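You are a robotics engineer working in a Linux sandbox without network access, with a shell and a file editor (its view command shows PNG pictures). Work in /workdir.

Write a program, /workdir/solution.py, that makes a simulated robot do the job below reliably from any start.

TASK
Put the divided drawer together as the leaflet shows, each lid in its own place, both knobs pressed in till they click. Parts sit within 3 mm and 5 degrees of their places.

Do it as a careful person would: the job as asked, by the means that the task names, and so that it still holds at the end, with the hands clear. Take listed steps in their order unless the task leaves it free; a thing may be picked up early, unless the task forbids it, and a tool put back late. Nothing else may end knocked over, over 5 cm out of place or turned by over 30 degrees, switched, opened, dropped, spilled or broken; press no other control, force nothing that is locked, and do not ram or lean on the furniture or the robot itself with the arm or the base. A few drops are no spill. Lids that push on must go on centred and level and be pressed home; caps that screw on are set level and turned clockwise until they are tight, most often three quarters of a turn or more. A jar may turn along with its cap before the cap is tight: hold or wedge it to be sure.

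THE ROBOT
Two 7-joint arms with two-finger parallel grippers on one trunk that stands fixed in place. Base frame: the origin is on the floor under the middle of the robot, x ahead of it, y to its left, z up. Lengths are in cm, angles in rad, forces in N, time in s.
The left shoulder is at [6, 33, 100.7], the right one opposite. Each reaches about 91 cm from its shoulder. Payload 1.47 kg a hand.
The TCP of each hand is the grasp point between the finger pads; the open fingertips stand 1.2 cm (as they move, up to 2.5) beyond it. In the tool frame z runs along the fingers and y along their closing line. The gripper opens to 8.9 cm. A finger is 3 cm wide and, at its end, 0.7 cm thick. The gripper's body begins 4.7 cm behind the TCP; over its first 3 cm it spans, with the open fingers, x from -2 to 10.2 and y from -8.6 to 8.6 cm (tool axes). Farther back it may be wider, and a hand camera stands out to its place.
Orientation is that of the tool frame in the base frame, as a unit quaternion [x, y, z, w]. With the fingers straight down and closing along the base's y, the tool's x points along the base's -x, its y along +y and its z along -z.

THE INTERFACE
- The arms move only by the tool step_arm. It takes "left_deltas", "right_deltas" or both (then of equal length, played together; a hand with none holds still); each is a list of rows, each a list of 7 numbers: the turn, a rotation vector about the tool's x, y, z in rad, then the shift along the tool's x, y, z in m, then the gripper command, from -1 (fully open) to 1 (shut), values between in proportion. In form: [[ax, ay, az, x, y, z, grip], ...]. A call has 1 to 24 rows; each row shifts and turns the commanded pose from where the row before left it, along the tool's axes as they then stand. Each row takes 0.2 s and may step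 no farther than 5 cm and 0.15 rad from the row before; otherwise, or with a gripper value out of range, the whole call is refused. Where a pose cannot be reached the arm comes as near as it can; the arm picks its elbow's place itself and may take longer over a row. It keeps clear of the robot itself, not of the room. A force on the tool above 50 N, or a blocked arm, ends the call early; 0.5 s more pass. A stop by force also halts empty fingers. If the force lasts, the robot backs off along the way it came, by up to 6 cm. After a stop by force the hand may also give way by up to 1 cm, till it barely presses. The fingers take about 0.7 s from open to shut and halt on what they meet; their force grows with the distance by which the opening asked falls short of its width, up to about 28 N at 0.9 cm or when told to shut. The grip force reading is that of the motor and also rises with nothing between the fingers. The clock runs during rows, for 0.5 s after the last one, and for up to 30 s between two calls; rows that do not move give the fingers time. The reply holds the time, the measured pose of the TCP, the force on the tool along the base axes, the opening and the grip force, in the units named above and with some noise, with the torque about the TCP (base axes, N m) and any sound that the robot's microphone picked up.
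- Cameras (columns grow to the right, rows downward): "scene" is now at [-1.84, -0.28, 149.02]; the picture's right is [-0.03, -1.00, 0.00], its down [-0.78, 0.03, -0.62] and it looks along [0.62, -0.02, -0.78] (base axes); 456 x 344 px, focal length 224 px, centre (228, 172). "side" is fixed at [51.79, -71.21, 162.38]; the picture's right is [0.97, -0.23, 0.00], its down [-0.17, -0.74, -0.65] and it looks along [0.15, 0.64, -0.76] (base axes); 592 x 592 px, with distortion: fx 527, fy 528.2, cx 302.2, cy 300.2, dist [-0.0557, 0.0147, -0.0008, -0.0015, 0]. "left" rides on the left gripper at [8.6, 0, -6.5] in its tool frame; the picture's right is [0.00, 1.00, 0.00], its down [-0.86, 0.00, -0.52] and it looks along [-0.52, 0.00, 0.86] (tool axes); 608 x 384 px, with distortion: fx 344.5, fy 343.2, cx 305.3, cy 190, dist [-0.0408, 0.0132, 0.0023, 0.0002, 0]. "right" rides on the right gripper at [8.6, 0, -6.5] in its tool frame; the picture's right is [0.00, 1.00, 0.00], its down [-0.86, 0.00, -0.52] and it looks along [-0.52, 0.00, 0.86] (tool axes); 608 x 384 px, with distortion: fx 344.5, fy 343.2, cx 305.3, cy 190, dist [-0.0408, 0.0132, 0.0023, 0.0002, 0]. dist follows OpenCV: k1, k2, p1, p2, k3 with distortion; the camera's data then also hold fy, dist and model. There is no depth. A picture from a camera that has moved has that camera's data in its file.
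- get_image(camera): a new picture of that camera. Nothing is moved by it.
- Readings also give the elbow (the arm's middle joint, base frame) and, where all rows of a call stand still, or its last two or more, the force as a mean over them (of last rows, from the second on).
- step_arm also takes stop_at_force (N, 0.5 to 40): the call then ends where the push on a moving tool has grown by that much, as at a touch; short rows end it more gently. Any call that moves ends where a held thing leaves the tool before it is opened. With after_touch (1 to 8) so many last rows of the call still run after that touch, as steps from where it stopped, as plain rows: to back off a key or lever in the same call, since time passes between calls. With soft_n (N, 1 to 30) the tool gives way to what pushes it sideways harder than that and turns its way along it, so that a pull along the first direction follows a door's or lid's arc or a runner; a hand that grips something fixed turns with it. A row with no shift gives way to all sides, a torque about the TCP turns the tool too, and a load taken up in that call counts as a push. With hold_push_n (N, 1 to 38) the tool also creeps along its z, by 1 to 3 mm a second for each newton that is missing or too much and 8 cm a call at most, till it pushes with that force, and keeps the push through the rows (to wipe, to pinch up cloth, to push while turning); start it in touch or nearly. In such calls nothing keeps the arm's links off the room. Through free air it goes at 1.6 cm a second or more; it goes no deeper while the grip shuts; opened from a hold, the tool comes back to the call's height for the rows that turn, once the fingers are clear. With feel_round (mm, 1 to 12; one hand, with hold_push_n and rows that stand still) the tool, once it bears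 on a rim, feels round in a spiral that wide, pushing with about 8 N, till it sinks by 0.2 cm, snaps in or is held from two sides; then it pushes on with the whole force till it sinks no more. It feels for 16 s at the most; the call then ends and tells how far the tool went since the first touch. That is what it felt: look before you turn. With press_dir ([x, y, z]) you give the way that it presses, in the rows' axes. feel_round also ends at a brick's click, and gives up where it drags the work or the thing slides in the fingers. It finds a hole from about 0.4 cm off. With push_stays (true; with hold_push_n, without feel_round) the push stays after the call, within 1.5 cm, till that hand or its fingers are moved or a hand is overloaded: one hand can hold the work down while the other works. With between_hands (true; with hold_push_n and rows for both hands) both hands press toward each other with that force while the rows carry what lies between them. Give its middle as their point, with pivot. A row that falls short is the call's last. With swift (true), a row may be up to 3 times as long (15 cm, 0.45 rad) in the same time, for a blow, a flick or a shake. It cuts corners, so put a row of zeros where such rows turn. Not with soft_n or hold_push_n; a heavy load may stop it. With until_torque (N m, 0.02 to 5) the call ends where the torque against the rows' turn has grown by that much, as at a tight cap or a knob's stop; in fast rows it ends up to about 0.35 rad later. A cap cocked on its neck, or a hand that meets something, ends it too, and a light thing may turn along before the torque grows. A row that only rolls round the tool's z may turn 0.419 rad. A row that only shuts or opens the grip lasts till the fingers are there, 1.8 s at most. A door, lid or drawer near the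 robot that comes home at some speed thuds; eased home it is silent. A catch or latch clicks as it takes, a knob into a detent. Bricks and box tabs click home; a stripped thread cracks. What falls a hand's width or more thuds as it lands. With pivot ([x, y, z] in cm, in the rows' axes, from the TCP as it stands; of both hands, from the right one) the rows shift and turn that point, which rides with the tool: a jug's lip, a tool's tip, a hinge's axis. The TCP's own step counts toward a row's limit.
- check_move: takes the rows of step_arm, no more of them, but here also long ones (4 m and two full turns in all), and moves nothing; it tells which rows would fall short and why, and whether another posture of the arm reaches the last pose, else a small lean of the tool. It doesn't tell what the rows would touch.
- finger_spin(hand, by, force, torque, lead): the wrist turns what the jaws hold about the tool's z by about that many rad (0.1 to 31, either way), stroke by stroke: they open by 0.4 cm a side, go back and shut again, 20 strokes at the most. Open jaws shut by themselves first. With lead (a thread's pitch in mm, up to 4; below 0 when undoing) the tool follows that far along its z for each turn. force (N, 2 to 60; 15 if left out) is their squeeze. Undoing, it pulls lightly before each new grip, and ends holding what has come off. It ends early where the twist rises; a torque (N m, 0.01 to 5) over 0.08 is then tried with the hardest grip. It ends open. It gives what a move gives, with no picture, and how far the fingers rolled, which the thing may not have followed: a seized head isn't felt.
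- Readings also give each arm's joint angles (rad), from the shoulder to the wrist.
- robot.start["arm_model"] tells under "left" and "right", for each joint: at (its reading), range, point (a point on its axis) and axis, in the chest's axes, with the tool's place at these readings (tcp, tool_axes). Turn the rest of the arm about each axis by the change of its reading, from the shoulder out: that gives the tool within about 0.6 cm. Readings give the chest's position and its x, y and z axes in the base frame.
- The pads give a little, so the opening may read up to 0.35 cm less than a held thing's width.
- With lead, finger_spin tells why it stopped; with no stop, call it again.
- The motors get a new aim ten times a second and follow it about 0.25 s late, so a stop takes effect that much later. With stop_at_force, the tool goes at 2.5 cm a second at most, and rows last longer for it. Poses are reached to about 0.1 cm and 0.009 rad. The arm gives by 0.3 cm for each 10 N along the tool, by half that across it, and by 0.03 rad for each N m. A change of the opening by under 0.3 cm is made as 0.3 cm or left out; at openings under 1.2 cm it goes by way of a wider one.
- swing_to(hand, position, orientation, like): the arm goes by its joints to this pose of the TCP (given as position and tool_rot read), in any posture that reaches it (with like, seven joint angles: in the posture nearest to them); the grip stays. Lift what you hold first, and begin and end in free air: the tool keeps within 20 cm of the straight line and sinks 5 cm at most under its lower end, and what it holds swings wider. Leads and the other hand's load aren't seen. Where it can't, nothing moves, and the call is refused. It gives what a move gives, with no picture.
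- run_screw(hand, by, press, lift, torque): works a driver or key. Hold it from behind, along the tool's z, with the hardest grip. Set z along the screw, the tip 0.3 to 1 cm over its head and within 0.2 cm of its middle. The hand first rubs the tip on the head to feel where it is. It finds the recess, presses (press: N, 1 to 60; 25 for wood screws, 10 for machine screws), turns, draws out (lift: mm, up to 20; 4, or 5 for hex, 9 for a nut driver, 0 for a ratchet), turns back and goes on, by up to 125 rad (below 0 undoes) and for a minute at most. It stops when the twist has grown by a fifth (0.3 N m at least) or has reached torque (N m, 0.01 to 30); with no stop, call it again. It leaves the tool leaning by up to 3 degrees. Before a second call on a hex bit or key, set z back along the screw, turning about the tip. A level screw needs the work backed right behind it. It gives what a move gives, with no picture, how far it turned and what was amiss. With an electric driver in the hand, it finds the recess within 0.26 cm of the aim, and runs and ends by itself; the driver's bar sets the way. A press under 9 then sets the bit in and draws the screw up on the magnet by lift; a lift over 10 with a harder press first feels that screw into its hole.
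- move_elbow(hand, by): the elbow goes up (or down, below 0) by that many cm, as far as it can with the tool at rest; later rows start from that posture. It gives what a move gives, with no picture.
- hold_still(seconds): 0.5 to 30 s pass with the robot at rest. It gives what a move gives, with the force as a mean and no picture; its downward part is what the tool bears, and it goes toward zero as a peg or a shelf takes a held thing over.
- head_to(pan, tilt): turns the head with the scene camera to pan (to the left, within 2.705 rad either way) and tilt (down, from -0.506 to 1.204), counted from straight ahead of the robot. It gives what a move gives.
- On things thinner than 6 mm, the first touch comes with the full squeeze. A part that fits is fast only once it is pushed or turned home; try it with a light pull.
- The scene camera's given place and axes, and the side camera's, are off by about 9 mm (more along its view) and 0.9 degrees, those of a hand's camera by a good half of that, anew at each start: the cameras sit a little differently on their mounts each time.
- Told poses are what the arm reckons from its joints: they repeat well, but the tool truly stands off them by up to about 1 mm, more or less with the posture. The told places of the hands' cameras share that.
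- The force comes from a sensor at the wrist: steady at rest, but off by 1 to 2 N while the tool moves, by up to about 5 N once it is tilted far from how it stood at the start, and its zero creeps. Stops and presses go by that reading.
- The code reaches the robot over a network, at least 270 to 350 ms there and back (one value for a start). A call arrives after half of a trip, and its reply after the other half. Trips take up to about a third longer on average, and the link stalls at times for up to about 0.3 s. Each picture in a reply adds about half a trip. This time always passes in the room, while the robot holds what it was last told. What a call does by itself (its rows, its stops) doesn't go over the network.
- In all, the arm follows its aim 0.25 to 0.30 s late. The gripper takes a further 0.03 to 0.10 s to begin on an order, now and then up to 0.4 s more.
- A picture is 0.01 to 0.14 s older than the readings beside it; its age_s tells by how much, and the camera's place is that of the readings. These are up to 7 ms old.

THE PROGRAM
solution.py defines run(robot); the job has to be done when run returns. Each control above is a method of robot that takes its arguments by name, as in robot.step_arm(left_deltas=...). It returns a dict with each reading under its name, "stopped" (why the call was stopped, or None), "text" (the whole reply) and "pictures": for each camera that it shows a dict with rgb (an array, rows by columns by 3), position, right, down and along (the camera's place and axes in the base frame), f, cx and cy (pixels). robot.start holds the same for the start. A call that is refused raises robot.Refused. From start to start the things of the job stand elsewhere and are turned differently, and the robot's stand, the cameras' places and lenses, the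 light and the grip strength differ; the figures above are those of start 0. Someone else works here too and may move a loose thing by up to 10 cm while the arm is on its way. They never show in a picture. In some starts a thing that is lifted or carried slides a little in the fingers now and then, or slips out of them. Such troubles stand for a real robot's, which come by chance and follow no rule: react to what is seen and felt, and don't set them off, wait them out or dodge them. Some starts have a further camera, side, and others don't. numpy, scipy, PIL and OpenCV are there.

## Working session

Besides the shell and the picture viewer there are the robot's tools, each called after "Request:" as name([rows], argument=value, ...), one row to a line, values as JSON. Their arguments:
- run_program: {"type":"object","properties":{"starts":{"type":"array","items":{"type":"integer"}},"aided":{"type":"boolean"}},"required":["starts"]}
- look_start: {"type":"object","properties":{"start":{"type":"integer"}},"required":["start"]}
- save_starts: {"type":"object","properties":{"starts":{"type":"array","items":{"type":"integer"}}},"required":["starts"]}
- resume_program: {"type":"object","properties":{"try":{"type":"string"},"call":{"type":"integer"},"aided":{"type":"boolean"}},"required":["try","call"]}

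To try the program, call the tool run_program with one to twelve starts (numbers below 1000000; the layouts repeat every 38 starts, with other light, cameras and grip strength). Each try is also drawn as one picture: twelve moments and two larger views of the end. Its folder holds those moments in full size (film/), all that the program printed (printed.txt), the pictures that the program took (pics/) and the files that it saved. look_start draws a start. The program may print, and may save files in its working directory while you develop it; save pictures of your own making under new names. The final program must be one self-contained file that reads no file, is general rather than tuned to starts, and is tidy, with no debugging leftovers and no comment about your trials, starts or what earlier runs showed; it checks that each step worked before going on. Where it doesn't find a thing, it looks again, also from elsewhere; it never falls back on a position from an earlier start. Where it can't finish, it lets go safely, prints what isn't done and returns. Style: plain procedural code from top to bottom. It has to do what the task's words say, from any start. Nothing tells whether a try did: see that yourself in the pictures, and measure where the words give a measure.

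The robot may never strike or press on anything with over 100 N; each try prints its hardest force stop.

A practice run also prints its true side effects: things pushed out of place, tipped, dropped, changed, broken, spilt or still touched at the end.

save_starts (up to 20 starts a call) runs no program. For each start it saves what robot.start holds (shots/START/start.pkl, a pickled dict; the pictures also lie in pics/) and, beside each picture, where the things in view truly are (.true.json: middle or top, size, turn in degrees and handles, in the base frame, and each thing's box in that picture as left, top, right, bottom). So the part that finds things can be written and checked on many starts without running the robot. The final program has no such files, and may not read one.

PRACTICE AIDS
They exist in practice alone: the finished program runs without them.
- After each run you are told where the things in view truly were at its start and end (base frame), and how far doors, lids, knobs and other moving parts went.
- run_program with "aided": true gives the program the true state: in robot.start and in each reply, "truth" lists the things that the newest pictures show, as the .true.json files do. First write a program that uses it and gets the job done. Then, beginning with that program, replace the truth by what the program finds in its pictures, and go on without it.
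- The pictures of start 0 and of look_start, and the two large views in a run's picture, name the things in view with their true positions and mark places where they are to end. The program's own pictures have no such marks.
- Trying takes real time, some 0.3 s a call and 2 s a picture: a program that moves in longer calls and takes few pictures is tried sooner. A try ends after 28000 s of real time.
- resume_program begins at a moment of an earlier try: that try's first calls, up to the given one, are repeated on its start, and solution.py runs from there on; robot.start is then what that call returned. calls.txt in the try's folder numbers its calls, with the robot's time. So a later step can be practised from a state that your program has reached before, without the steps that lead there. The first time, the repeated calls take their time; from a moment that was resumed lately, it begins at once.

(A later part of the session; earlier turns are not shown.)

```bash
cd /workdir; cat src/30_vision.py; cat dev/vis.py dev/t1.py
```

```text
# ---------------------------------------------------------------- fitting models to pictures
# A body is a dict: its pose T in its parent's frame (a body, a hand's name or None) and a model.

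CAMERA_MOUNT = pose(np.array([[0, 1, 0], [-0.8557, 0, -0.5175], [-0.5175, 0, 0.8557]]).T, [8.6, 0, -6.5])


def body(name, model, T, parent=None):
    return dict(name=name, model=model, T=T, parent=parent)


def chain(thing):
    """The thing and the bodies that it rides on, and the hand (or None) that they all hang on."""
    links = []
    while isinstance(thing, dict):
        links.append(thing)
        thing = thing["parent"]
    return links, thing


def place_of(thing, hands=None):
    links, hand = chain(thing)
    T = hands[hand] if hand else np.eye(4)
    for link in reversed(links):
        T = T @ link["T"]
    return T


def make_view(picture, mount, hands, hand=None, hiding=()):
    """A picture made ready for fitting. `mount` is the correction of its camera's told pose."""
    axes = np.array([picture["right"], picture["down"], picture["along"]], float).T
    told = pose(Rotation.from_matrix(axes).as_matrix(), picture["position"])
    hands = dict(hands)
    if hand:
        hands[hand] = told @ inverse(CAMERA_MOUNT)
    smooth = cv2.GaussianBlur(picture["rgb"].astype(np.float32), (0, 0), 0.8)
    grey = smooth.mean(2, keepdims=True)
    colour = np.concatenate([grey, smooth[..., :1] - smooth[..., 2:], smooth[..., 1:2] - grey], 2)
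    colour[..., 1] *= 0.6
    slopes = [cv2.Sobel(colour, cv2.CV_32F, *order, ksize=3, scale=1 / 8) for order in ((1, 0), (0, 1))]
    noise = np.median(np.linalg.norm(slopes[0], axis=2))
    return dict(rgb=picture["rgb"], slopes=slopes, noise=max(noise, 0.5), told=told, hand=hand, hands=hands,
                mount=mount, error=body("error", None, np.eye(4)), hiding=list(hiding),
                focal=np.array([picture["f"], picture.get("fy", picture["f"])]),
                centre=np.array([picture["cx"], picture["cy"]]) - 0.5,
                dist=np.array(picture.get("dist", np.zeros(5)), float))


def camera_of(view):
    return view["told"] @ view["error"]["T"] @ view["mount"]["T"]


def seen_place(view, thing):
    """The thing's pose in the camera's frame. What the camera's own hand holds shares its error."""
    if view["hand"] and chain(thing)[1] == view["hand"]:
        return inverse(view["told"] @ view["mount"]["T"]) @ place_of(thing, view["hands"])
    return inverse(camera_of(view)) @ place_of(thing, view["hands"])


def project(view, points):
    """Pixels of points given in the camera's frame."""
    xy = np.clip(points[..., :2] / np.maximum(points[..., 2:], 0.5), -1.6, 1.6)
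    x, y = xy[..., 0], xy[..., 1]
    k1, k2, p1, p2, k3 = view["dist"]
    r2 = x * x + y * y
    gain = 1 + r2 * (k1 + r2 * (k2 + r2 * k3))
    bent = np.stack([x * gain + 2 * p1 * x * y + p2 * (r2 + 2 * x * x),
                     y * gain + p1 * (r2 + 2 * y * y) + 2 * p2 * x * y], -1)
    return bent * view["focal"] + view["centre"]


def in_picture(view, pixels, margin=3):
    height, width = view["rgb"].shape[:2]
    return ((pixels >= margin) & (pixels <= [width - 1 - margin, height - 1 - margin])).all(-1)


def sample(image, pixels):
    flat = pixels.reshape(-1, 2).astype(np.float32)
    flat = np.r_[flat, np.zeros((-len(flat) % 1024, 2), np.float32)].reshape(-1, 1024, 2)
    values = cv2.remap(image, flat, None, cv2.INTER_LINEAR).reshape(-1, *image.shape[2:])
    return values[:pixels.size // 2].reshape(pixels.shape[:-1] + image.shape[2:])


def crosses(faces, eye, points):
    """Whether the line from each point to the eye runs through one of the convex pieces."""
    near = (faces[..., :3] @ points.T + faces[..., 3:] + 0.004).astype(np.float32)
    far = (faces[..., :3] @ eye + faces[..., 3] + 0.004).astype(np.float32)[..., None]
    share = near / np.where(near == far, 1e-9, near - far)
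    enters = np.where(near > 0, np.where(far > 0, 2, share), 0).max(1)
    leaves = np.where((near <= 0) & (far > 0), share, 1).min(1)
    return (enters < leaves).any(0)


def hidden(view, points, things):
    """Which points (camera frame) lie behind any of the things."""
    result = np.zeros(len(points), bool)
    for thing in list(things) + view["hiding"]:
        model, back = thing["model"], inverse(seen_place(view, thing))
        local = apply(back, points)
        bounds = np.c_[np.r_[np.eye(3), -np.eye(3)], np.r_[-model["high"], model["low"]] - 0.01]
        open_ = np.flatnonzero(~result & crosses(bounds[None], back[:3, 3], local))
        if len(open_):
            result[open_] = crosses(model["faces"], back[:3, 3], local[open_])
    return result


def edge_points(view, thing, things, step=4.0):
    """The thing's edge points that the camera sees, about `step` pixels apart: indices, pixels, normals."""
    model, T = thing["model"], seen_place(view, thing)
    points = apply(T, model["points"])
    pixels = project(view, points)
    along = project(view, points + 0.02 * model["tangents"] @ T[:3, :3].T) - pixels
    scale = np.linalg.norm(along, axis=1) / 0.02
    stride = np.clip(np.round(step / (0.22 * scale + 1e-6)), 1, 6)
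    index = np.flatnonzero((points[:, 2] > 2) & in_picture(view, pixels) & (np.arange(len(points)) % stride == 0)
                           & (scale * points[:, 2] > 0.2 * view["focal"][0]))
    index = index[~hidden(view, points[index], things)]
    return index, pixels[index], along[index][:, ::-1] * [1, -1] / (0.02 * scale[index, None])


def edge_strength(view, pixels, normals):
    """The picture's slope across edges with the given normals, less what runs the wrong way."""
    gx, gy = (sample(slope, pixels) for slope in view["slopes"])
    across = np.linalg.norm(gx * normals[..., :1] + gy * normals[..., 1:], axis=-1)
    lengthwise = np.linalg.norm(gx * normals[..., 1:] - gy * normals[..., :1], axis=-1)
    return across, lengthwise


def find_edges(view, pixels, normals, reach):
    """The three likeliest edges on each normal: offsets in pixels, and weights from 0 to 1."""
    offsets = np.arange(-np.ceil(reach) - 1, np.ceil(reach) + 1.1, 1.0)
    beside = normals[:, None, None, ::-1] * [1, -1] * np.array([-1.0, 0.0, 1.0])[:, None]
    spots = pixels[:, None, None] + normals[:, None, None] * offsets[:, None, None] + beside
    across, lengthwise = (a.mean(2) for a in edge_strength(view, spots, normals[:, None, None]))
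    left, middle, right = across[:, :-2], across[:, 1:-1], across[:, 2:]
    peak = (middle > left) & (middle >= right) & (middle > 1.5 * lengthwise[:, 1:-1])
    over = np.maximum(middle / view["noise"] - 2.0, 0)
    weight = peak * over ** 2 / (over ** 2 + 16)
    exact = offsets[1:-1] + 0.5 * (right - left) / np.maximum(2 * middle - left - right, 1e-6) * peak
    best = np.argsort(-weight * np.exp(-0.5 * (exact / reach) ** 2), 1)[:, :3]
    return np.take_along_axis(exact, best, 1), np.take_along_axis(weight, best, 1)


def match(view, targets, things, reach):
    """Candidate picture edges for the seen edge points of each target."""
    seen = [(thing, *edge_points(view, thing, things)) for thing in targets]
    seen = [entry for entry in seen if len(entry[1])]
    if not seen:
        return []
    all_pixels, all_normals = (np.vstack([entry[k] for entry in seen]) for k in (2, 3))
    matches = []
    for thing, index, pixels, normals in seen:
        gap = all_pixels[None].astype(np.float32) - pixels[:, None].astype(np.float32)
        across = np.abs(gap[..., 0] * normals[:, :1] + gap[..., 1] * normals[:, 1:])
        lengthwise = np.abs(gap[..., 0] * normals[:, 1:] - gap[..., 1] * normals[:, :1])
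        crowded = ((across > 0.8) & (across < 3.5) & (lengthwise < 4) & (np.abs(normals @ all_normals.T) > 0.9)).any(1)
        offsets, weights = find_edges(view, pixels, normals, reach)
        edges = thing["model"]["edges"][index]
        trust = np.where(crowded, 0.15, 1.0) / np.sqrt(1 + np.bincount(edges)[edges] / 4)
        matches.append(dict(view=view, thing=thing, index=index, normals=normals, trust=trust, weights=weights,
                            found=(pixels * normals).sum(1)[:, None] + offsets))
    return matches


def match_rows(entry, columns):
    """A match's misses in pixels, and how they change with the twists of the bodies in `columns`."""
    view, thing, normals = entry["view"], entry["thing"], entry["normals"]
    points = apply(seen_place(view, thing), thing["model"]["points"][entry["index"]])
    misses = entry["found"] - (project(view, points) * normals).sum(1)[:, None]
    pull = np.c_[normals, -(normals * points[:, :2]).sum(1) / points[:, 2]] * view["focal"][0] / points[:, 2:]
    links, hand = chain(thing)
    movers = [(link, seen_place(view, link), 1) for link in links] + [(view["mount"], np.eye(4), -1)]
    if not (hand and hand == view["hand"]):
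        movers.append((view["error"], inverse(view["mount"]["T"]), -1))
    rows = np.zeros((len(points), 6 * len(columns)))
    for mover, T, sign in movers:
        if id(mover) in columns:
            local = pull @ T[:3, :3]
            k = 6 * columns[id(mover)]
            rows[:, k:k + 6] = sign * np.c_[local, np.cross(apply(inverse(T), points), local)]
    return misses, rows


def fit(views, targets, things, free, reaches=(6, 3, 2)):
    """Moves the free bodies until the targets' edges lie on the pictures' edges.

    `free` lists (body, spread): how far it may be off along and about its own axes (cm, degrees).
    Each target is left with "support", the share of its seen edges that were found, and "seen".
    """
    columns = {id(mover): k for k, (mover, _) in enumerate(free)}
    priors = [mover["T"].copy() for mover, _ in free]
    stiffness = np.concatenate([np.maximum(np.r_[s[:3], np.radians(s[3:])], 1e-5) ** -2.0 for _, s in free])
    for reach in reaches:
        matches = [entry for view in views for entry in match(view, targets, things, reach + 1)]
        for width in np.geomspace(0.6 * reach, max(0.25 * reach, 0.6), 4):
            normal = np.diag(stiffness)
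            gradient = -stiffness * np.concatenate([to_twist(inverse(prior) @ mover["T"])
                                                    for prior, (mover, _) in zip(priors, free)])
            for entry in matches:
                misses, rows = match_rows(entry, columns)
                likely = entry["weights"] * np.exp(-0.5 * (misses / width) ** 2)
                weights = likely / (likely.sum(1, keepdims=True) + 0.15) * entry["trust"][:, None] / 0.5 ** 2
                normal += rows.T @ (rows * weights.sum(1)[:, None])
                gradient += rows.T @ (weights * misses).sum(1)
            for (mover, _), twist in zip(free, np.linalg.solve(normal, gradient).reshape(-1, 6)):
                mover["T"] = mover["T"] @ from_twist(twist)
    for thing in targets:
        own = [entry for entry in matches if entry["thing"] is thing]
        hits = [((np.abs(match_rows(entry, {})[0]) < 1.2) & (entry["weights"] > 0.1)).any(1) for entry in own]
        thing["seen"] = sum(len(hit) for hit in hits)
        thing["support"] = sum(hit.sum() for hit in hits) / max(thing["seen"], 1)
    spreads = np.sqrt(np.diag(np.linalg.inv(normal))).reshape(-1, 6)
    for (mover, _), spread in zip(free, spreads):
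        mover["spread"] = np.r_[spread[:3], np.degrees(spread[3:])]
    return matches


import glob,pickle,time
for f in sorted(glob.glob('/workdir/src/*.py')): exec(compile(open(f).read(),f,'exec'))
np.set_printoptions(precision=3, suppress=True, linewidth=170)
def tw(T): t=to_twist(T); return np.r_[t[:3],np.degrees(t[3:])]
def draw(view,targets,things,scale=2,crop=None,matches=None):
    im=cv2.resize(view['rgb'],None,fx=scale,fy=scale,interpolation=cv2.INTER_CUBIC)
    for e in match(view,targets,things,3):
        mis,_=match_rows(e,{}); ok=((np.abs(mis)<1.0)&(e['weights']>0.1)).any(1)
        px=project(view,apply(seen_place(view,e['thing']),e['thing']['model']['points'][e['index']]))
        for p,o in zip(px,ok): cv2.circle(im,tuple(int(x) for x in np.round(((p+0.5)*scale-0.5)*16)),14,(0,255,0) if o else (255,0,255),-1,cv2.LINE_AA,4)
    if crop: im=im[int(crop[1]*scale):int(crop[3]*scale),int(crop[0]*scale):int(crop[2]*scale)]
    return im
def save(ims,cols,out):
    h=max(i.shape[0] for i in ims);w=max(i.shape[1] for i in ims)
    W=np.zeros((h*((len(ims)+cols-1)//cols),w*cols,3),'u1')
    for k,i in enumerate(ims): W[h*(k//cols):h*(k//cols)+i.shape[0],w*(k%cols):w*(k%cols)+i.shape[1]]=i
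    cv2.imwrite(out,W[:,:,::-1])
exec(open('/workdir/dev/vis.py').read())
t0=time.time()
M=dict(bottom=bottom_model(),left=side_model(-1),right=side_model(1),back=back_model(),front=front_model(),long=divider_model(26.1,COLUMNS,True),short=divider_model(15.7,ROWS,False),lid=lid_model())
M['lrack']=rack_model([(28.5-38,1.1),(33-38,.6),(37.5-38,.6),(42-38,1.1),(47-38,1.8)],6.9)
M['rrack']=rack_model([(-16.5+25.5,1.1)]+[(y+25.5,.6) for y in (-21,-25.5,-30,-34.5)],6.05)
print(time.time()-t0,{k:len(m['points']) for k,m in M.items()})
def fingers(h,w):
    tip=1.2+np.sqrt(30.25-(w/2-0.9)**2)-4.204
    return body('fingers',solid([],plain=[box((-1.75,1.75),(s*(w/2-0.1),s*(w/2+1.4)),(-6,tip+0.2)) for s in (-1,1)]),np.eye(4),h)
def scene():
    lr=body('lrack',M['lrack'],shift(47,38,74)); rr=body('rrack',M['rrack'],shift(50,-25.5,74))
    B=[lr,rr,body('left',M['left'],shift(0,-9.5,.6),lr),body('long1',M['long'],shift(0,-5,.6),lr),body('long2',M['long'],shift(0,-.5,.6),lr),body('back',M['back'],shift(0,4,.6)@turn(z=180),lr),body('front',M['front'],shift(0,9,.6),lr),
     body('right',M['right'],shift(0,9,.6),rr)]+[body(f'short{i}',M['short'],shift(0,4.5-4.5*i,.6),rr) for i in range(4)]+[body('bottom',M['bottom'],shift(41.6,9.8,74)@turn(z=6))]
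    return B
def ld(run,n,h,mount,w=8.89):
    d=pickle.load(open(f'/workdir/runs/{run}/{n}.pkl','rb'))
    return make_view(d['pic'],mount,{k:pose(v[1],v[0]) for k,v in d['poses'].items()},h,[fingers(h,w)])
if __name__=='__main__':
  ims=[]
  for h in ('left','right'):
    B=scene(); mount=body('mount',None,np.eye(4))
    V=[ld('007_start20',f'cal_{h}{i}',h,mount) for i in range(7)]
    T=[b for b in B if b['parent'] is (B[0] if h=='left' else B[1])]
    t0=time.time()
    fit(V,T,B,[(mount,[.6,.6,.6,.6,.6,.6])],reaches=(10,6,4))
    print(tw(mount['T']),time.time()-t0)
    fit(V,T,B,[(mount,[.6,.6,.6,.6,.6,.6]),(T[0]['parent'],[.3,.3,.3,.2,.2,.2])]+[(b,[.1,.03,.01,.3,0,.1]) for b in T]+[(v['error'],[.02,.02,.02,.03,.03,.03]) for v in V],reaches=(4,2,2))
    print(tw(mount['T']),mount['spread'],time.time()-t0)
    print(tw(T[0]['parent']['T']))
    for b in T: print(b['name'],tw(b['T']),b['seen'],round(b['support'],2))
    for v in V: print(tw(v['error']['T']))
    ims+=[draw(V[i],B,B,1.5) for i in (1,2)]
  save(ims,2,'/workdir/v/a.png')
```

```bash
cd /workdir; cat dev/kin.py dev/base.py dev/t3.py dev/truth.py dev/mont.py dev/pk.py; cat dev/x4.py
```

```text
import numpy as np
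from scipy.spatial.transform import Rotation as Rot
def rot(v):
    v = np.asarray(v, float); a = np.linalg.norm(v)
    if a < 1e-12: return np.eye(3)
    x, y, z = v / a
    K = np.array([[0, -z, y], [z, 0, -x], [-y, x, 0]])
    return np.eye(3) + np.sin(a) * K + (1 - np.cos(a)) * K @ K
def rotvec(R): return Rot.from_matrix(R).as_rotvec()
class Kin:
    def __init__(s, start, h):
        m = start['arm_model'][h]
        C = np.array(start['chest axes']).T; c = np.array(start['chest position'])
        s.at = np.array(m['at']); s.rng = np.array(m['range'])
        s.P = np.array(m['point']) @ C.T + c; s.A = np.array(m['axis']) @ C.T
        s.A /= np.linalg.norm(s.A, axis=1)[:, None]
        s.tcp = C @ m['tcp'] + c; s.R = C @ np.array(m['tool_axes']).T
    def fk(s, q):
        R = np.eye(3); t = np.zeros(3); P = []; A = []
        for i in range(7):
            P.append(R @ s.P[i] + t); A.append(R @ s.A[i])
            Q = rot(s.A[i] * (q[i] - s.at[i]))
            t = t + R @ (s.P[i] - Q @ s.P[i]); R = R @ Q
        return R @ s.tcp + t, R @ s.R, np.array(P), np.array(A)
    def ik(s, p, R, q0, pref=None, n=60):
        q = np.array(q0, float); pref = q.copy() if pref is None else pref
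        for k in range(n):
            x, Rq, P, A = s.fk(q)
            e = np.r_[p - x, 30 * rotvec(R @ Rq.T)]
            J = np.r_[np.cross(A, x - P).T, 30 * A.T]
            Ji = J.T @ np.linalg.inv(J @ J.T + 1.0 * np.eye(6))
            dq = Ji @ e
            if k < n - 15: dq = dq + 0.2 * (np.eye(7) - Ji @ J) @ ((pref - q) * [0, 0, 1, 0, 0, 0, 0])
            dq *= min(1, 0.3 / (np.abs(dq).max() + 1e-9))
            q = np.clip(q + dq, s.rng[:, 0] + 0.03, s.rng[:, 1] - 0.03)
        return q, np.linalg.norm(e)
import numpy as np, cv2
from scipy.spatial.transform import Rotation as Rot
np.set_printoptions(precision=3, suppress=True, linewidth=170)
def rot(v):
    v = np.asarray(v, float); a = np.linalg.norm(v)
    if a < 1e-12: return np.eye(3)
    x, y, z = v / a
    K = np.array([[0, -z, y], [z, 0, -x], [-y, x, 0]])
    return np.eye(3) + np.sin(a) * K + (1 - np.cos(a)) * K @ K
def rotvec(R): return Rot.from_matrix(R).as_rotvec()
class Kin:
    def __init__(s, start, h):
        m = start['arm_model'][h]
        C = np.array(start['chest axes']).T; c = np.array(start['chest position'])
        s.at = np.array(m['at']); s.rng = np.array(m['range'])
        s.P = np.array(m['point']) @ C.T + c; s.A = np.array(m['axis']) @ C.T
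        s.A /= np.linalg.norm(s.A, axis=1)[:, None]
        s.tcp = C @ m['tcp'] + c; s.R = C @ np.array(m['tool_axes']).T
    def fk(s, q):
        R = np.eye(3); t = np.zeros(3); P = []; A = []
        for i in range(7):
            P.append(R @ s.P[i] + t); A.append(R @ s.A[i])
            Q = rot(s.A[i] * (q[i] - s.at[i]))
            t = t + R @ (s.P[i] - Q @ s.P[i]); R = R @ Q
        return R @ s.tcp + t, R @ s.R, np.array(P), np.array(A)
    def ik(s, p, R, q0, pref=None, n=60):
        q = np.array(q0, float); pref = q.copy() if pref is None else pref
        for k in range(n):
            x, Rq, P, A = s.fk(q)
            e = np.r_[p - x, 30 * rotvec(R @ Rq.T)]
            J = np.r_[np.cross(A, x - P).T, 30 * A.T]
            Ji = J.T @ np.linalg.inv(J @ J.T + 1.0 * np.eye(6))
            dq = Ji @ e
            if k < n - 15: dq = dq + 0.2 * (np.eye(7) - Ji @ J) @ ((pref - q) * [0, 0, 1, 0, 0, 0, 0])
            dq *= min(1, 0.3 / (np.abs(dq).max() + 1e-9))
            q = np.clip(q + dq, s.rng[:, 0] + 0.03, s.rng[:, 1] - 0.03)
        return q, np.linalg.norm(e)
S = {}
def Rz(a): return rot([0, 0, np.radians(a)])
def Ry(a): return rot([0, np.radians(a), 0])
def Rx(a): return rot([np.radians(a), 0, 0])
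F = np.diag([1., -1, -1])
def pose(h):
    r = S['r']
    return np.array(r[h+'_position'], float), Rot.from_quat(r[h+'_tool_rot']).as_matrix()
def init(robot):
    S['robot'] = robot; S['r'] = robot.start
    for h in ('left', 'right'):
        S['kin', h] = Kin(robot.start, h); S['cmd', h] = pose(h); S['g', h] = -1
def rows_to(p0, R0, p1, R1, g, step=4.0, ang=0.12):
    rv = rotvec(R0.T @ R1)
    n = int(max(1, np.ceil(np.linalg.norm(p1-p0)/step), np.ceil(np.linalg.norm(rv)/ang)))
    rows = []; R = R0
    for i in range(n):
        d = R.T @ (p1-p0) / n / 100
        rows.append([*map(float, rv/n), *map(float, d), g])
        R = R @ rot(rv/n)
    return rows
def goto(h, p, R=None, step=4.0, **kw):
    p = np.array(p, float); p0, R0 = S['cmd', h]
    R = R0 if R is None else R
    rows = rows_to(p0, R0, p, R, S['g', h], step)
    for k in range(0, len(rows), 24):
        r = S['r'] = S['robot'].step_arm(**{h+'_deltas': rows[k:k+24]}, **kw)
        if r['stopped']: break
    p1, R1 = pose(h)
    S['cmd', h] = (p1, R1) if r['stopped'] or np.linalg.norm(p1-p) > 1 else (p, R)
    print(h, 'goto', p, 'err', p1-p, rotvec(R1@R.T), r['stopped'], r['time_s'], r[h+'_ft_force'], r[h+'_wrist_torque'], r[h+'_gripper_width'])
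    return r
def grip(h, w):
    S['g', h] = float(np.clip(1 - w/4.43, -1, 1))
    r = S['r'] = S['robot'].step_arm(**{h+'_deltas': [[0]*6+[S['g', h]]]*2})
    print(h, 'grip', w, r[h+'_gripper_width'], r[h+'_grasp_force'], r[h+'_ft_force'], r['stopped'])
def posture(h, p, R):
    k = S['kin', h]; q0 = np.array(S['r'][h+'_joint angles']); best = None
    for q5, q7, q6 in [(0, 0, 1), (0, 2, 1), (0, -2, 1), (1.5, 0, 1), (-1.5, 0, 1), (1.5, 2, 1), (-1.5, 2, 1), (1.5, -2, 1), (-1.5, -2, 1)]:
        q, e = k.ik(np.array(p, float), R, [0.5, 0.1, -0.3, 1.7, q5, q6, q7])
        c = 10*e + np.abs(q-q0).sum()*0.2 + abs(q[2]+0.3)
        if best is None or c < best[0]: best = c, q, e
    return best[1:]
def swing(h, p, R):
    q, e = posture(h, p, R)
    try:
        r = S['r'] = S['robot'].swing_to(hand=h, position=[float(x) for x in p], orientation=[float(x) for x in Rot.from_matrix(R).as_quat()], like=[float(x) for x in q])
    except S['robot'].Refused as ex:
        print(h, 'REFUSED', p, ex, e); return
    p1, R1 = pose(h)
    S['cmd', h] = (p1, R1) if r['stopped'] else (np.array(p, float), R)
    print(h, 'swing', np.array(p), 'err', p1-p, rotvec(R1@R.T), r['stopped'], r['time_s'], q, round(e, 2), r[h+'_joint angles'], r[h+'_gripper_width'])
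    return r
def pic(h, tag=''):
    p = S['robot'].get_image(camera=h)['pictures'][h]
    if tag:
        import pickle
        pickle.dump(dict(pic=p, poses={k: pose(k) for k in ('left', 'right')}, cmd={k: S['cmd', k] for k in ('left', 'right')}), open(tag+'.pkl', 'wb'))
    return p
CAM = np.array([8.6, 0, -6.5])
def frame(z, x):
    z = np.array(z, float); z /= np.linalg.norm(z); x = np.array(x, float); x -= z*(x@z); x /= np.linalg.norm(x)
    return np.c_[x, np.cross(z, x), z]
import sys; sys.path.insert(0,'/workdir/dev')
from truth import *
exec(open('/workdir/dev/vis.py').read())
sheet=solid([apply(turn(y=30),box((0,0.05),(-21,21),(0,29.7)))])
ims=[]
for s in range(38):
    d=start(s); best=None
    for c in ('side','scene'):
        if c not in d['pictures']: continue
        v=make_view(d['pictures'][c],body('m',None,np.eye(4)),{})
        fr=[t for t in truth(s) if 'front' in t['name']][0]['centre']
        P=sheet['points'][::12]; Tn=sheet['tangents'][::12]; ci=inverse(camera_of(v)); res=[]
        xs,ys=np.meshgrid(np.arange(12,32,.4)+fr[0],np.arange(-62,-32,.4)+fr[1]); G=np.c_[xs.ravel(),ys.ravel(),np.full(xs.size,74)]
        for a in np.arange(-16,16.1,2):
            X=apply(turn(z=a),P)[None]+G[:,None]; px=project(v,apply(ci,X)); t=project(v,apply(ci,X+0.1*apply(turn(z=a),Tn)))-px; t/=np.linalg.norm(t,axis=2,keepdims=True)+1e-9
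            ac,ln=edge_strength(v,px,t[...,::-1]*[1,-1]); sc=(np.clip(ac-ln,0,20)).mean(1); k=sc.argmax(); res.append((sc[k],a,G[k]))
        sc,a,g=max(res,key=lambda r:r[0]); b=body('l',sheet,shift(*g)@turn(z=a))
        fit([v],[b],[b],[(b,[1,1,1,1,2,2])],reaches=(4,3))
        if c=='scene': print(s,c,round(sc,1),(tw(b['T'])-[fr[0]-47,fr[1]-47,0,0,0,0]).round(1),round(b['support'],2))
        yy,zz=np.meshgrid(np.arange(0,-21,-.1),np.arange(11,0,-.1)); X=apply(inverse(camera_of(v))@b['T']@turn(y=30),np.stack([0*yy,yy,zz],-1))
        im=sample(v['rgb'],project(v,X)).copy(); cv2.putText(im,str(s),(2,12),0,.4,(255,0,0))
        if best is None or (c=='scene' and sup<0.6): best=im; sup=b['support']
    ims.append(best)
save(ims,8,'/workdir/v/a.png')
import json,glob,pickle
def truth(s):
    T=[]
    for f in sorted(glob.glob(f'/workdir/shots/{s}/pics/*.true.json')):
        for t in json.load(open(f))['things']:
            if not any(u['name']==t['name'] and u['centre']==t['centre'] for u in T): T.append(t)
    return T
def start(s): return pickle.load(open(f'/workdir/shots/{s}/start.pkl','rb'))
import sys
from PIL import Image, ImageDraw
def mont(files,out,cols=2,scale=1.0):
    ims=[Image.open(f).convert('RGB') for f in files]
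    w=int(max(i.width for i in ims)*scale);h=int(max(i.height for i in ims)*scale)
    W=Image.new('RGB',(w*cols,h*((len(ims)+cols-1)//cols)))
    for k,(f,i) in enumerate(zip(files,ims)):
        i=i.resize((int(i.width*scale),int(i.height*scale)),Image.LANCZOS)
        ImageDraw.Draw(i).text((3,3),f.split('/')[-1],fill=(255,255,0))
        W.paste(i,(w*(k%cols),h*(k//cols)))
    W.save(out)
if __name__=='__main__':
    mont(sys.argv[4:],sys.argv[1],int(sys.argv[2]),float(sys.argv[3]))
import sys,pickle
from PIL import Image, ImageDraw
out,cols,scale,d=sys.argv[1],int(sys.argv[2]),float(sys.argv[3]),sys.argv[4]
ims=[]
for a in sys.argv[5:]:
    n,*c=a.split(':')
    i=Image.fromarray(pickle.load(open(f'{d}/{n}.pkl','rb'))['pic']['rgb'])
    if c: i=i.crop(tuple(map(int,c[0].split(','))))
    i=i.resize((int(i.width*scale),int(i.height*scale)),Image.BICUBIC); ImageDraw.Draw(i).text((3,3),a,fill=(255,255,0)); ims.append(i)
w=max(i.width for i in ims);h=max(i.height for i in ims)
W=Image.new('RGB',(w*cols,h*((len(ims)+cols-1)//cols)))
for k,i in enumerate(ims): W.paste(i,(w*(k%cols),h*(k//cols)))
W.save(out)
def look(h, t, yaw, elev, dist, tag):
    R = Rz(yaw) @ Ry(-(elev - 58.85)) @ F
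    p = np.array(t) - (R @ np.array([-0.5176, 0, 0.8557])) * dist - R @ CAM
    if swing(h, p, R): pic(h, tag)
def run(robot):
    init(robot)
    swing('left', [45, 45, 100], F)
    V = frame([0, 1, 0], [0, 0, 1]) @ Ry(31.15)
    swing('right', np.array([48, -28, 110]) - V @ CAM, V)
    for yaw in (0, 90):
        swing('left', [48, 6, 103], Rz(yaw) @ F)
        for w in (8.9, 4.5, 2.5, 0):
            grip('left', w)
            if yaw or w in (0, 8.9): pic('right', f'grip{yaw}_{w}')
    grip('left', 8.9)
    swing('left', [45, 45, 100], F)
    for h, t in (('right', [50, -25, 77]), ('left', [47, 38, 77])):
        for i, (yaw, elev, dist) in enumerate([(0, 75, 32), (0, 95, 24), (70, 65, 26), (-70, 65, 26), (0, 60, 22), (120, 80, 22), (-120, 80, 22)]):
            look(h, t, yaw, elev, dist, f'cal_{h}{i}')
        swing(h, np.array(t) + [0, 0, 25], F)
    look('right', [38.7, -16.5, 80], 140, 45, 15, 'tailtop')
    look('right', [33, -10, 77], 180, 45, 15, 'holder1')
    look('right', [34, -10, 77], 90, 70, 16, 'holder2')
    look('right', [36, -38, 75], 150, 45, 15, 'lid1')
    swing('right', [45, -25, 100], F)
    look('left', [32.5, 22, 74.5], 180, 50, 15, 'bot1')
    swing('left', [30, 22, 95], Rz(170) @ Ry(25) @ F)
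    look('left', [48, 24, 74.5], 35, 45, 16, 'bot2')
    look('left', [42, 10, 74.5], 0, 85, 32, 'drag0')
    R = F
    swing('left', [41.6, 9.8, 85], R)
    goto('left', [41.6, 9.8, 75], R, stop_at_force=4)
    for n, (d, a) in enumerate([([4, 0, 0], 0), ([0, -3, 0], 0), ([0, 0, 0], 15)]):
        p, R = S['cmd', 'left']
        r = S['r'] = robot.step_arm(left_deltas=[[0]*6+[-1]]*3, hold_push_n=15); print(r['text'][:300])
        p, R = pose('left')
        rows = rows_to(p, R, p + d, Rz(a) @ R, -1, step=0.4, ang=0.03)
        for k in (0, 1):
            r = S['r'] = robot.step_arm(left_deltas=rows[k*len(rows)//2:(k+1)*len(rows)//2], hold_push_n=15); print(r['stopped'], r['left_position'], r['left_ft_force'], r['left_wrist_torque'])
        S['cmd', 'left'] = pose('left'); pic('left', f'drag{n+1}')
    p, R = pose('left'); goto('left', p + [0, 0, 10])
    look('left', [42, 10, 74.5], 0, 85, 32, 'drag9')
```

View /workdir/start0/pics/000_side.png

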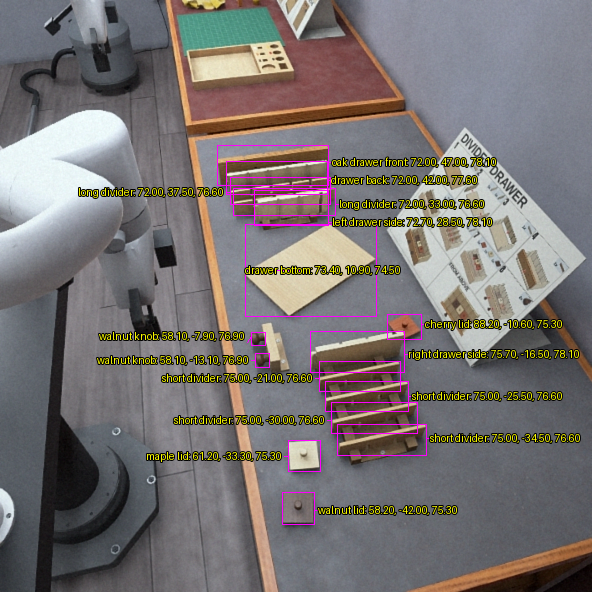

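```bash
cd /workdir; ls runs/007_start20 runs/007_start20/pics | head -100; ls runs/006_start20; cat shots/20/pics/000_scene.true.json | head -c 3000
```

```text
runs/007_start20:
bot1.pkl
bot2.pkl
cal_left0.pkl
cal_left1.pkl
cal_left2.pkl
cal_left3.pkl
cal_left4.pkl
cal_left5.pkl
cal_left6.pkl
cal_right0.pkl
cal_right1.pkl
cal_right2.pkl
cal_right3.pkl
cal_right4.pkl
cal_right5.pkl
cal_right6.pkl
calls.txt
drag0.pkl
drag1.pkl
drag2.pkl
drag3.pkl
drag9.pkl
film
film.png
grip0_0.pkl
grip0_8.9.pkl
grip90_0.pkl
grip90_2.5.pkl
grip90_4.5.pkl
grip90_8.9.pkl
holder1.pkl
holder2.pkl
lid1.pkl
pics
printed.txt
solution.py
tailtop.pkl

runs/007_start20/pics:
000_left.json
000_left.png
000_right.json
000_right.png
000_scene.json
000_scene.png
000_side.json
000_side.png
006_right.json
006_right.png
011_right.json
011_right.png
015_right.json
015_right.png
017_right.json
017_right.png
020_right.json
020_right.png
022_right.json
022_right.png
027_right.json
027_right.png
030_right.json
030_right.png
032_right.json
032_right.png
035_right.json
035_right.png
037_right.json
037_right.png
040_right.json
040_right.png
043_right.json
043_right.png
047_left.json
047_left.png
049_left.json
049_left.png
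052_left.json
052_left.png
054_left.json
054_left.png
057_left.json
057_left.png
059_left.json
059_left.png
062_left.json
062_left.png
066_right.json
066_right.png
068_right.json
068_right.png
070_right.json
070_right.png
073_right.json
073_right.png
077_left.json
077_left.png
081_left.json
081_left.png
b1.pkl
b2.pkl
back_end.pkl
back_grasp.pkl
back_held.pkl
back_in.pkl
calls.txt
film
film.png
front_grasp.pkl
front_held.pkl
front_in.pkl
front_out.pkl
front_under.pkl
knob_end.pkl
knob_grasp.pkl
knob_held.pkl
lid_grasp.pkl
lid_held.pkl
lid_side.pkl
long_end.pkl
long_grasp.pkl
long_held.pkl
long_in.pkl
pics
printed.txt
short_end.pkl
short_grasp.pkl
short_held.pkl
short_in.pkl
side_end_rear.pkl
side_end_tail.pkl
side_grasp.pkl
side_held.pkl
side_in_rear.pkl
side_in_tail.pkl
side_under_rear.pkl
side_under_tail.pkl
solution.py
{"time_s": 0.0, "things": [{"name": "drawer bottom", "centre": [41.6, 9.8, 74.5], "size": [26.3, 16.1, 1.0], "yaw": 96.0, "tilt": 0, "foot_top_z": [74.0, 75.0], "box": [181, 165, 240, 200]}, {"name": "left drawer side", "centre": [47.7, 28.5, 78.1], "size": [1.1, 18.2, 7.0], "yaw": -90.0, "tilt": 0, "foot_top_z": [74.6, 81.6], "box": [165, 147, 177, 185]}, {"name": "right drawer side", "centre": [50.7, -16.5, 78.1], "size": [1.1, 18.2, 7.0], "yaw": -90.0, "tilt": 0, "foot_top_z": [74.6, 81.6], "box": [261, 144, 269, 180]}, {"name": "drawer back", "centre": [47.0, 42.0, 77.6], "size": [26.4, 1.1, 6.0], "yaw": 0.0, "tilt": 0, "foot_top_z": [74.6, 80.6], "box": [131, 143, 153, 195]}, {"name": "oak drawer front", "centre": [47.0, 47.0, 78.1], "size": [29.8, 7.0, 1.8], "yaw": 0.0, "tilt": 90, "foot_top_z": [74.6, 81.6], "box": [116, 140, 145, 199]}, {"name": "long divider", "centre": [47.0, 37.5, 76.6], "size": [26.1, 0.6, 4.0], "yaw": 0.0, "tilt": 0, "foot_top_z":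 [74.6, 78.6], "box": [144, 147, 161, 195]}, {"name": "long divider", "centre": [47.0, 33.0, 76.6], "size": [26.1, 0.6, 4.0], "yaw": 0.0, "tilt": 0, "foot_top_z": [74.6, 78.6], "box": [154, 147, 170, 195]}, {"name": "short divider", "centre": [50.0, -21.0, 76.6], "size": [15.7, 0.6, 4.0], "yaw": 0.0, "tilt": 0, "foot_top_z": [74.6, 78.6], "box": [271, 150, 277, 180]}, {"name": "short divider", "centre": [50.0, -25.5, 76.6], "size": [15.7, 0.6, 4.0], "yaw": 0.0, "tilt": 0, "foot_top_z": [74.6, 78.6], "box": [279, 150, 287, 180]}, {"name": "short divider", "centre": [50.0, -30.0, 76.6], "size": [15.7, 0.6, 4.0], "yaw": 0.0, "tilt": 0, "foot_top_z": [74.6, 78.6], "box": [288, 150, 297, 180]}, {"name": "short divider", "centre": [50.0, -34.5, 76.6], "size": [15.7, 0.6, 4.0], "yaw": 0.0, "tilt": 0, "foot_top_z": [74.6, 78.6], "box": [296, 150, 307, 180]}, {"name": "walnut lid", "centre": [35.8, -38.1, 75.3], "size": [5.1, 5.1, 2.6], "yaw": 59.0, "tilt": 0, "foot_top_z": [74.0, 76.6], "box": [308, 186, 322, 199]}, {"name": "maple lid", "centre": [58.4, -44.8, 75.3], "size": [5.1, 5.1, 2.6], "yaw": -165.0, "tilt": 0, "foot_top_z": [74.0, 76.6], "box": [310, 149, 324, 159]}, {"name": "cherry lid", "centre": [56.1, -8.4, 75.3], "size": [5.1, 5.1, 2.6], "yaw": 150.0, "tilt": 0, "foot_top_z": [74.0, 76.6], "box": [241, 152, 254, 162]}, {"name": "walnut knob", "centre": [33.1, -7.9, 76.9], "size": [2.6, 2.6, 3.7], "yaw": -90.0, "tilt": 96, "foot_top_z": [75.3, 78.4], "box": [246, 193, 252, 200]}, {"name": "walnut knob", "centre": [33.1, -13.1, 76.9], "size": [2.6, 2.6, 3.7], "yaw": -90.0, "tilt": 96, "foot_top_z": [75.3, 78.4], "box": [258, 193, 264, 200]}]}
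```

```bash
cd /workdir; python3 dev/pk.py v/a.png 3 0.85 runs/006_start20 side_held back_held front_held long_held short_held lid_held knob_held front_under side_end_rear; python3 dev/pk.py v/b.png 3 0.85 runs/007_start20 grip0_0 grip0_8.9 grip90_0 grip90_2.5 grip90_4.5 grip90_8.9 holder1 holder2 drag0
```

```text
(no output)
```

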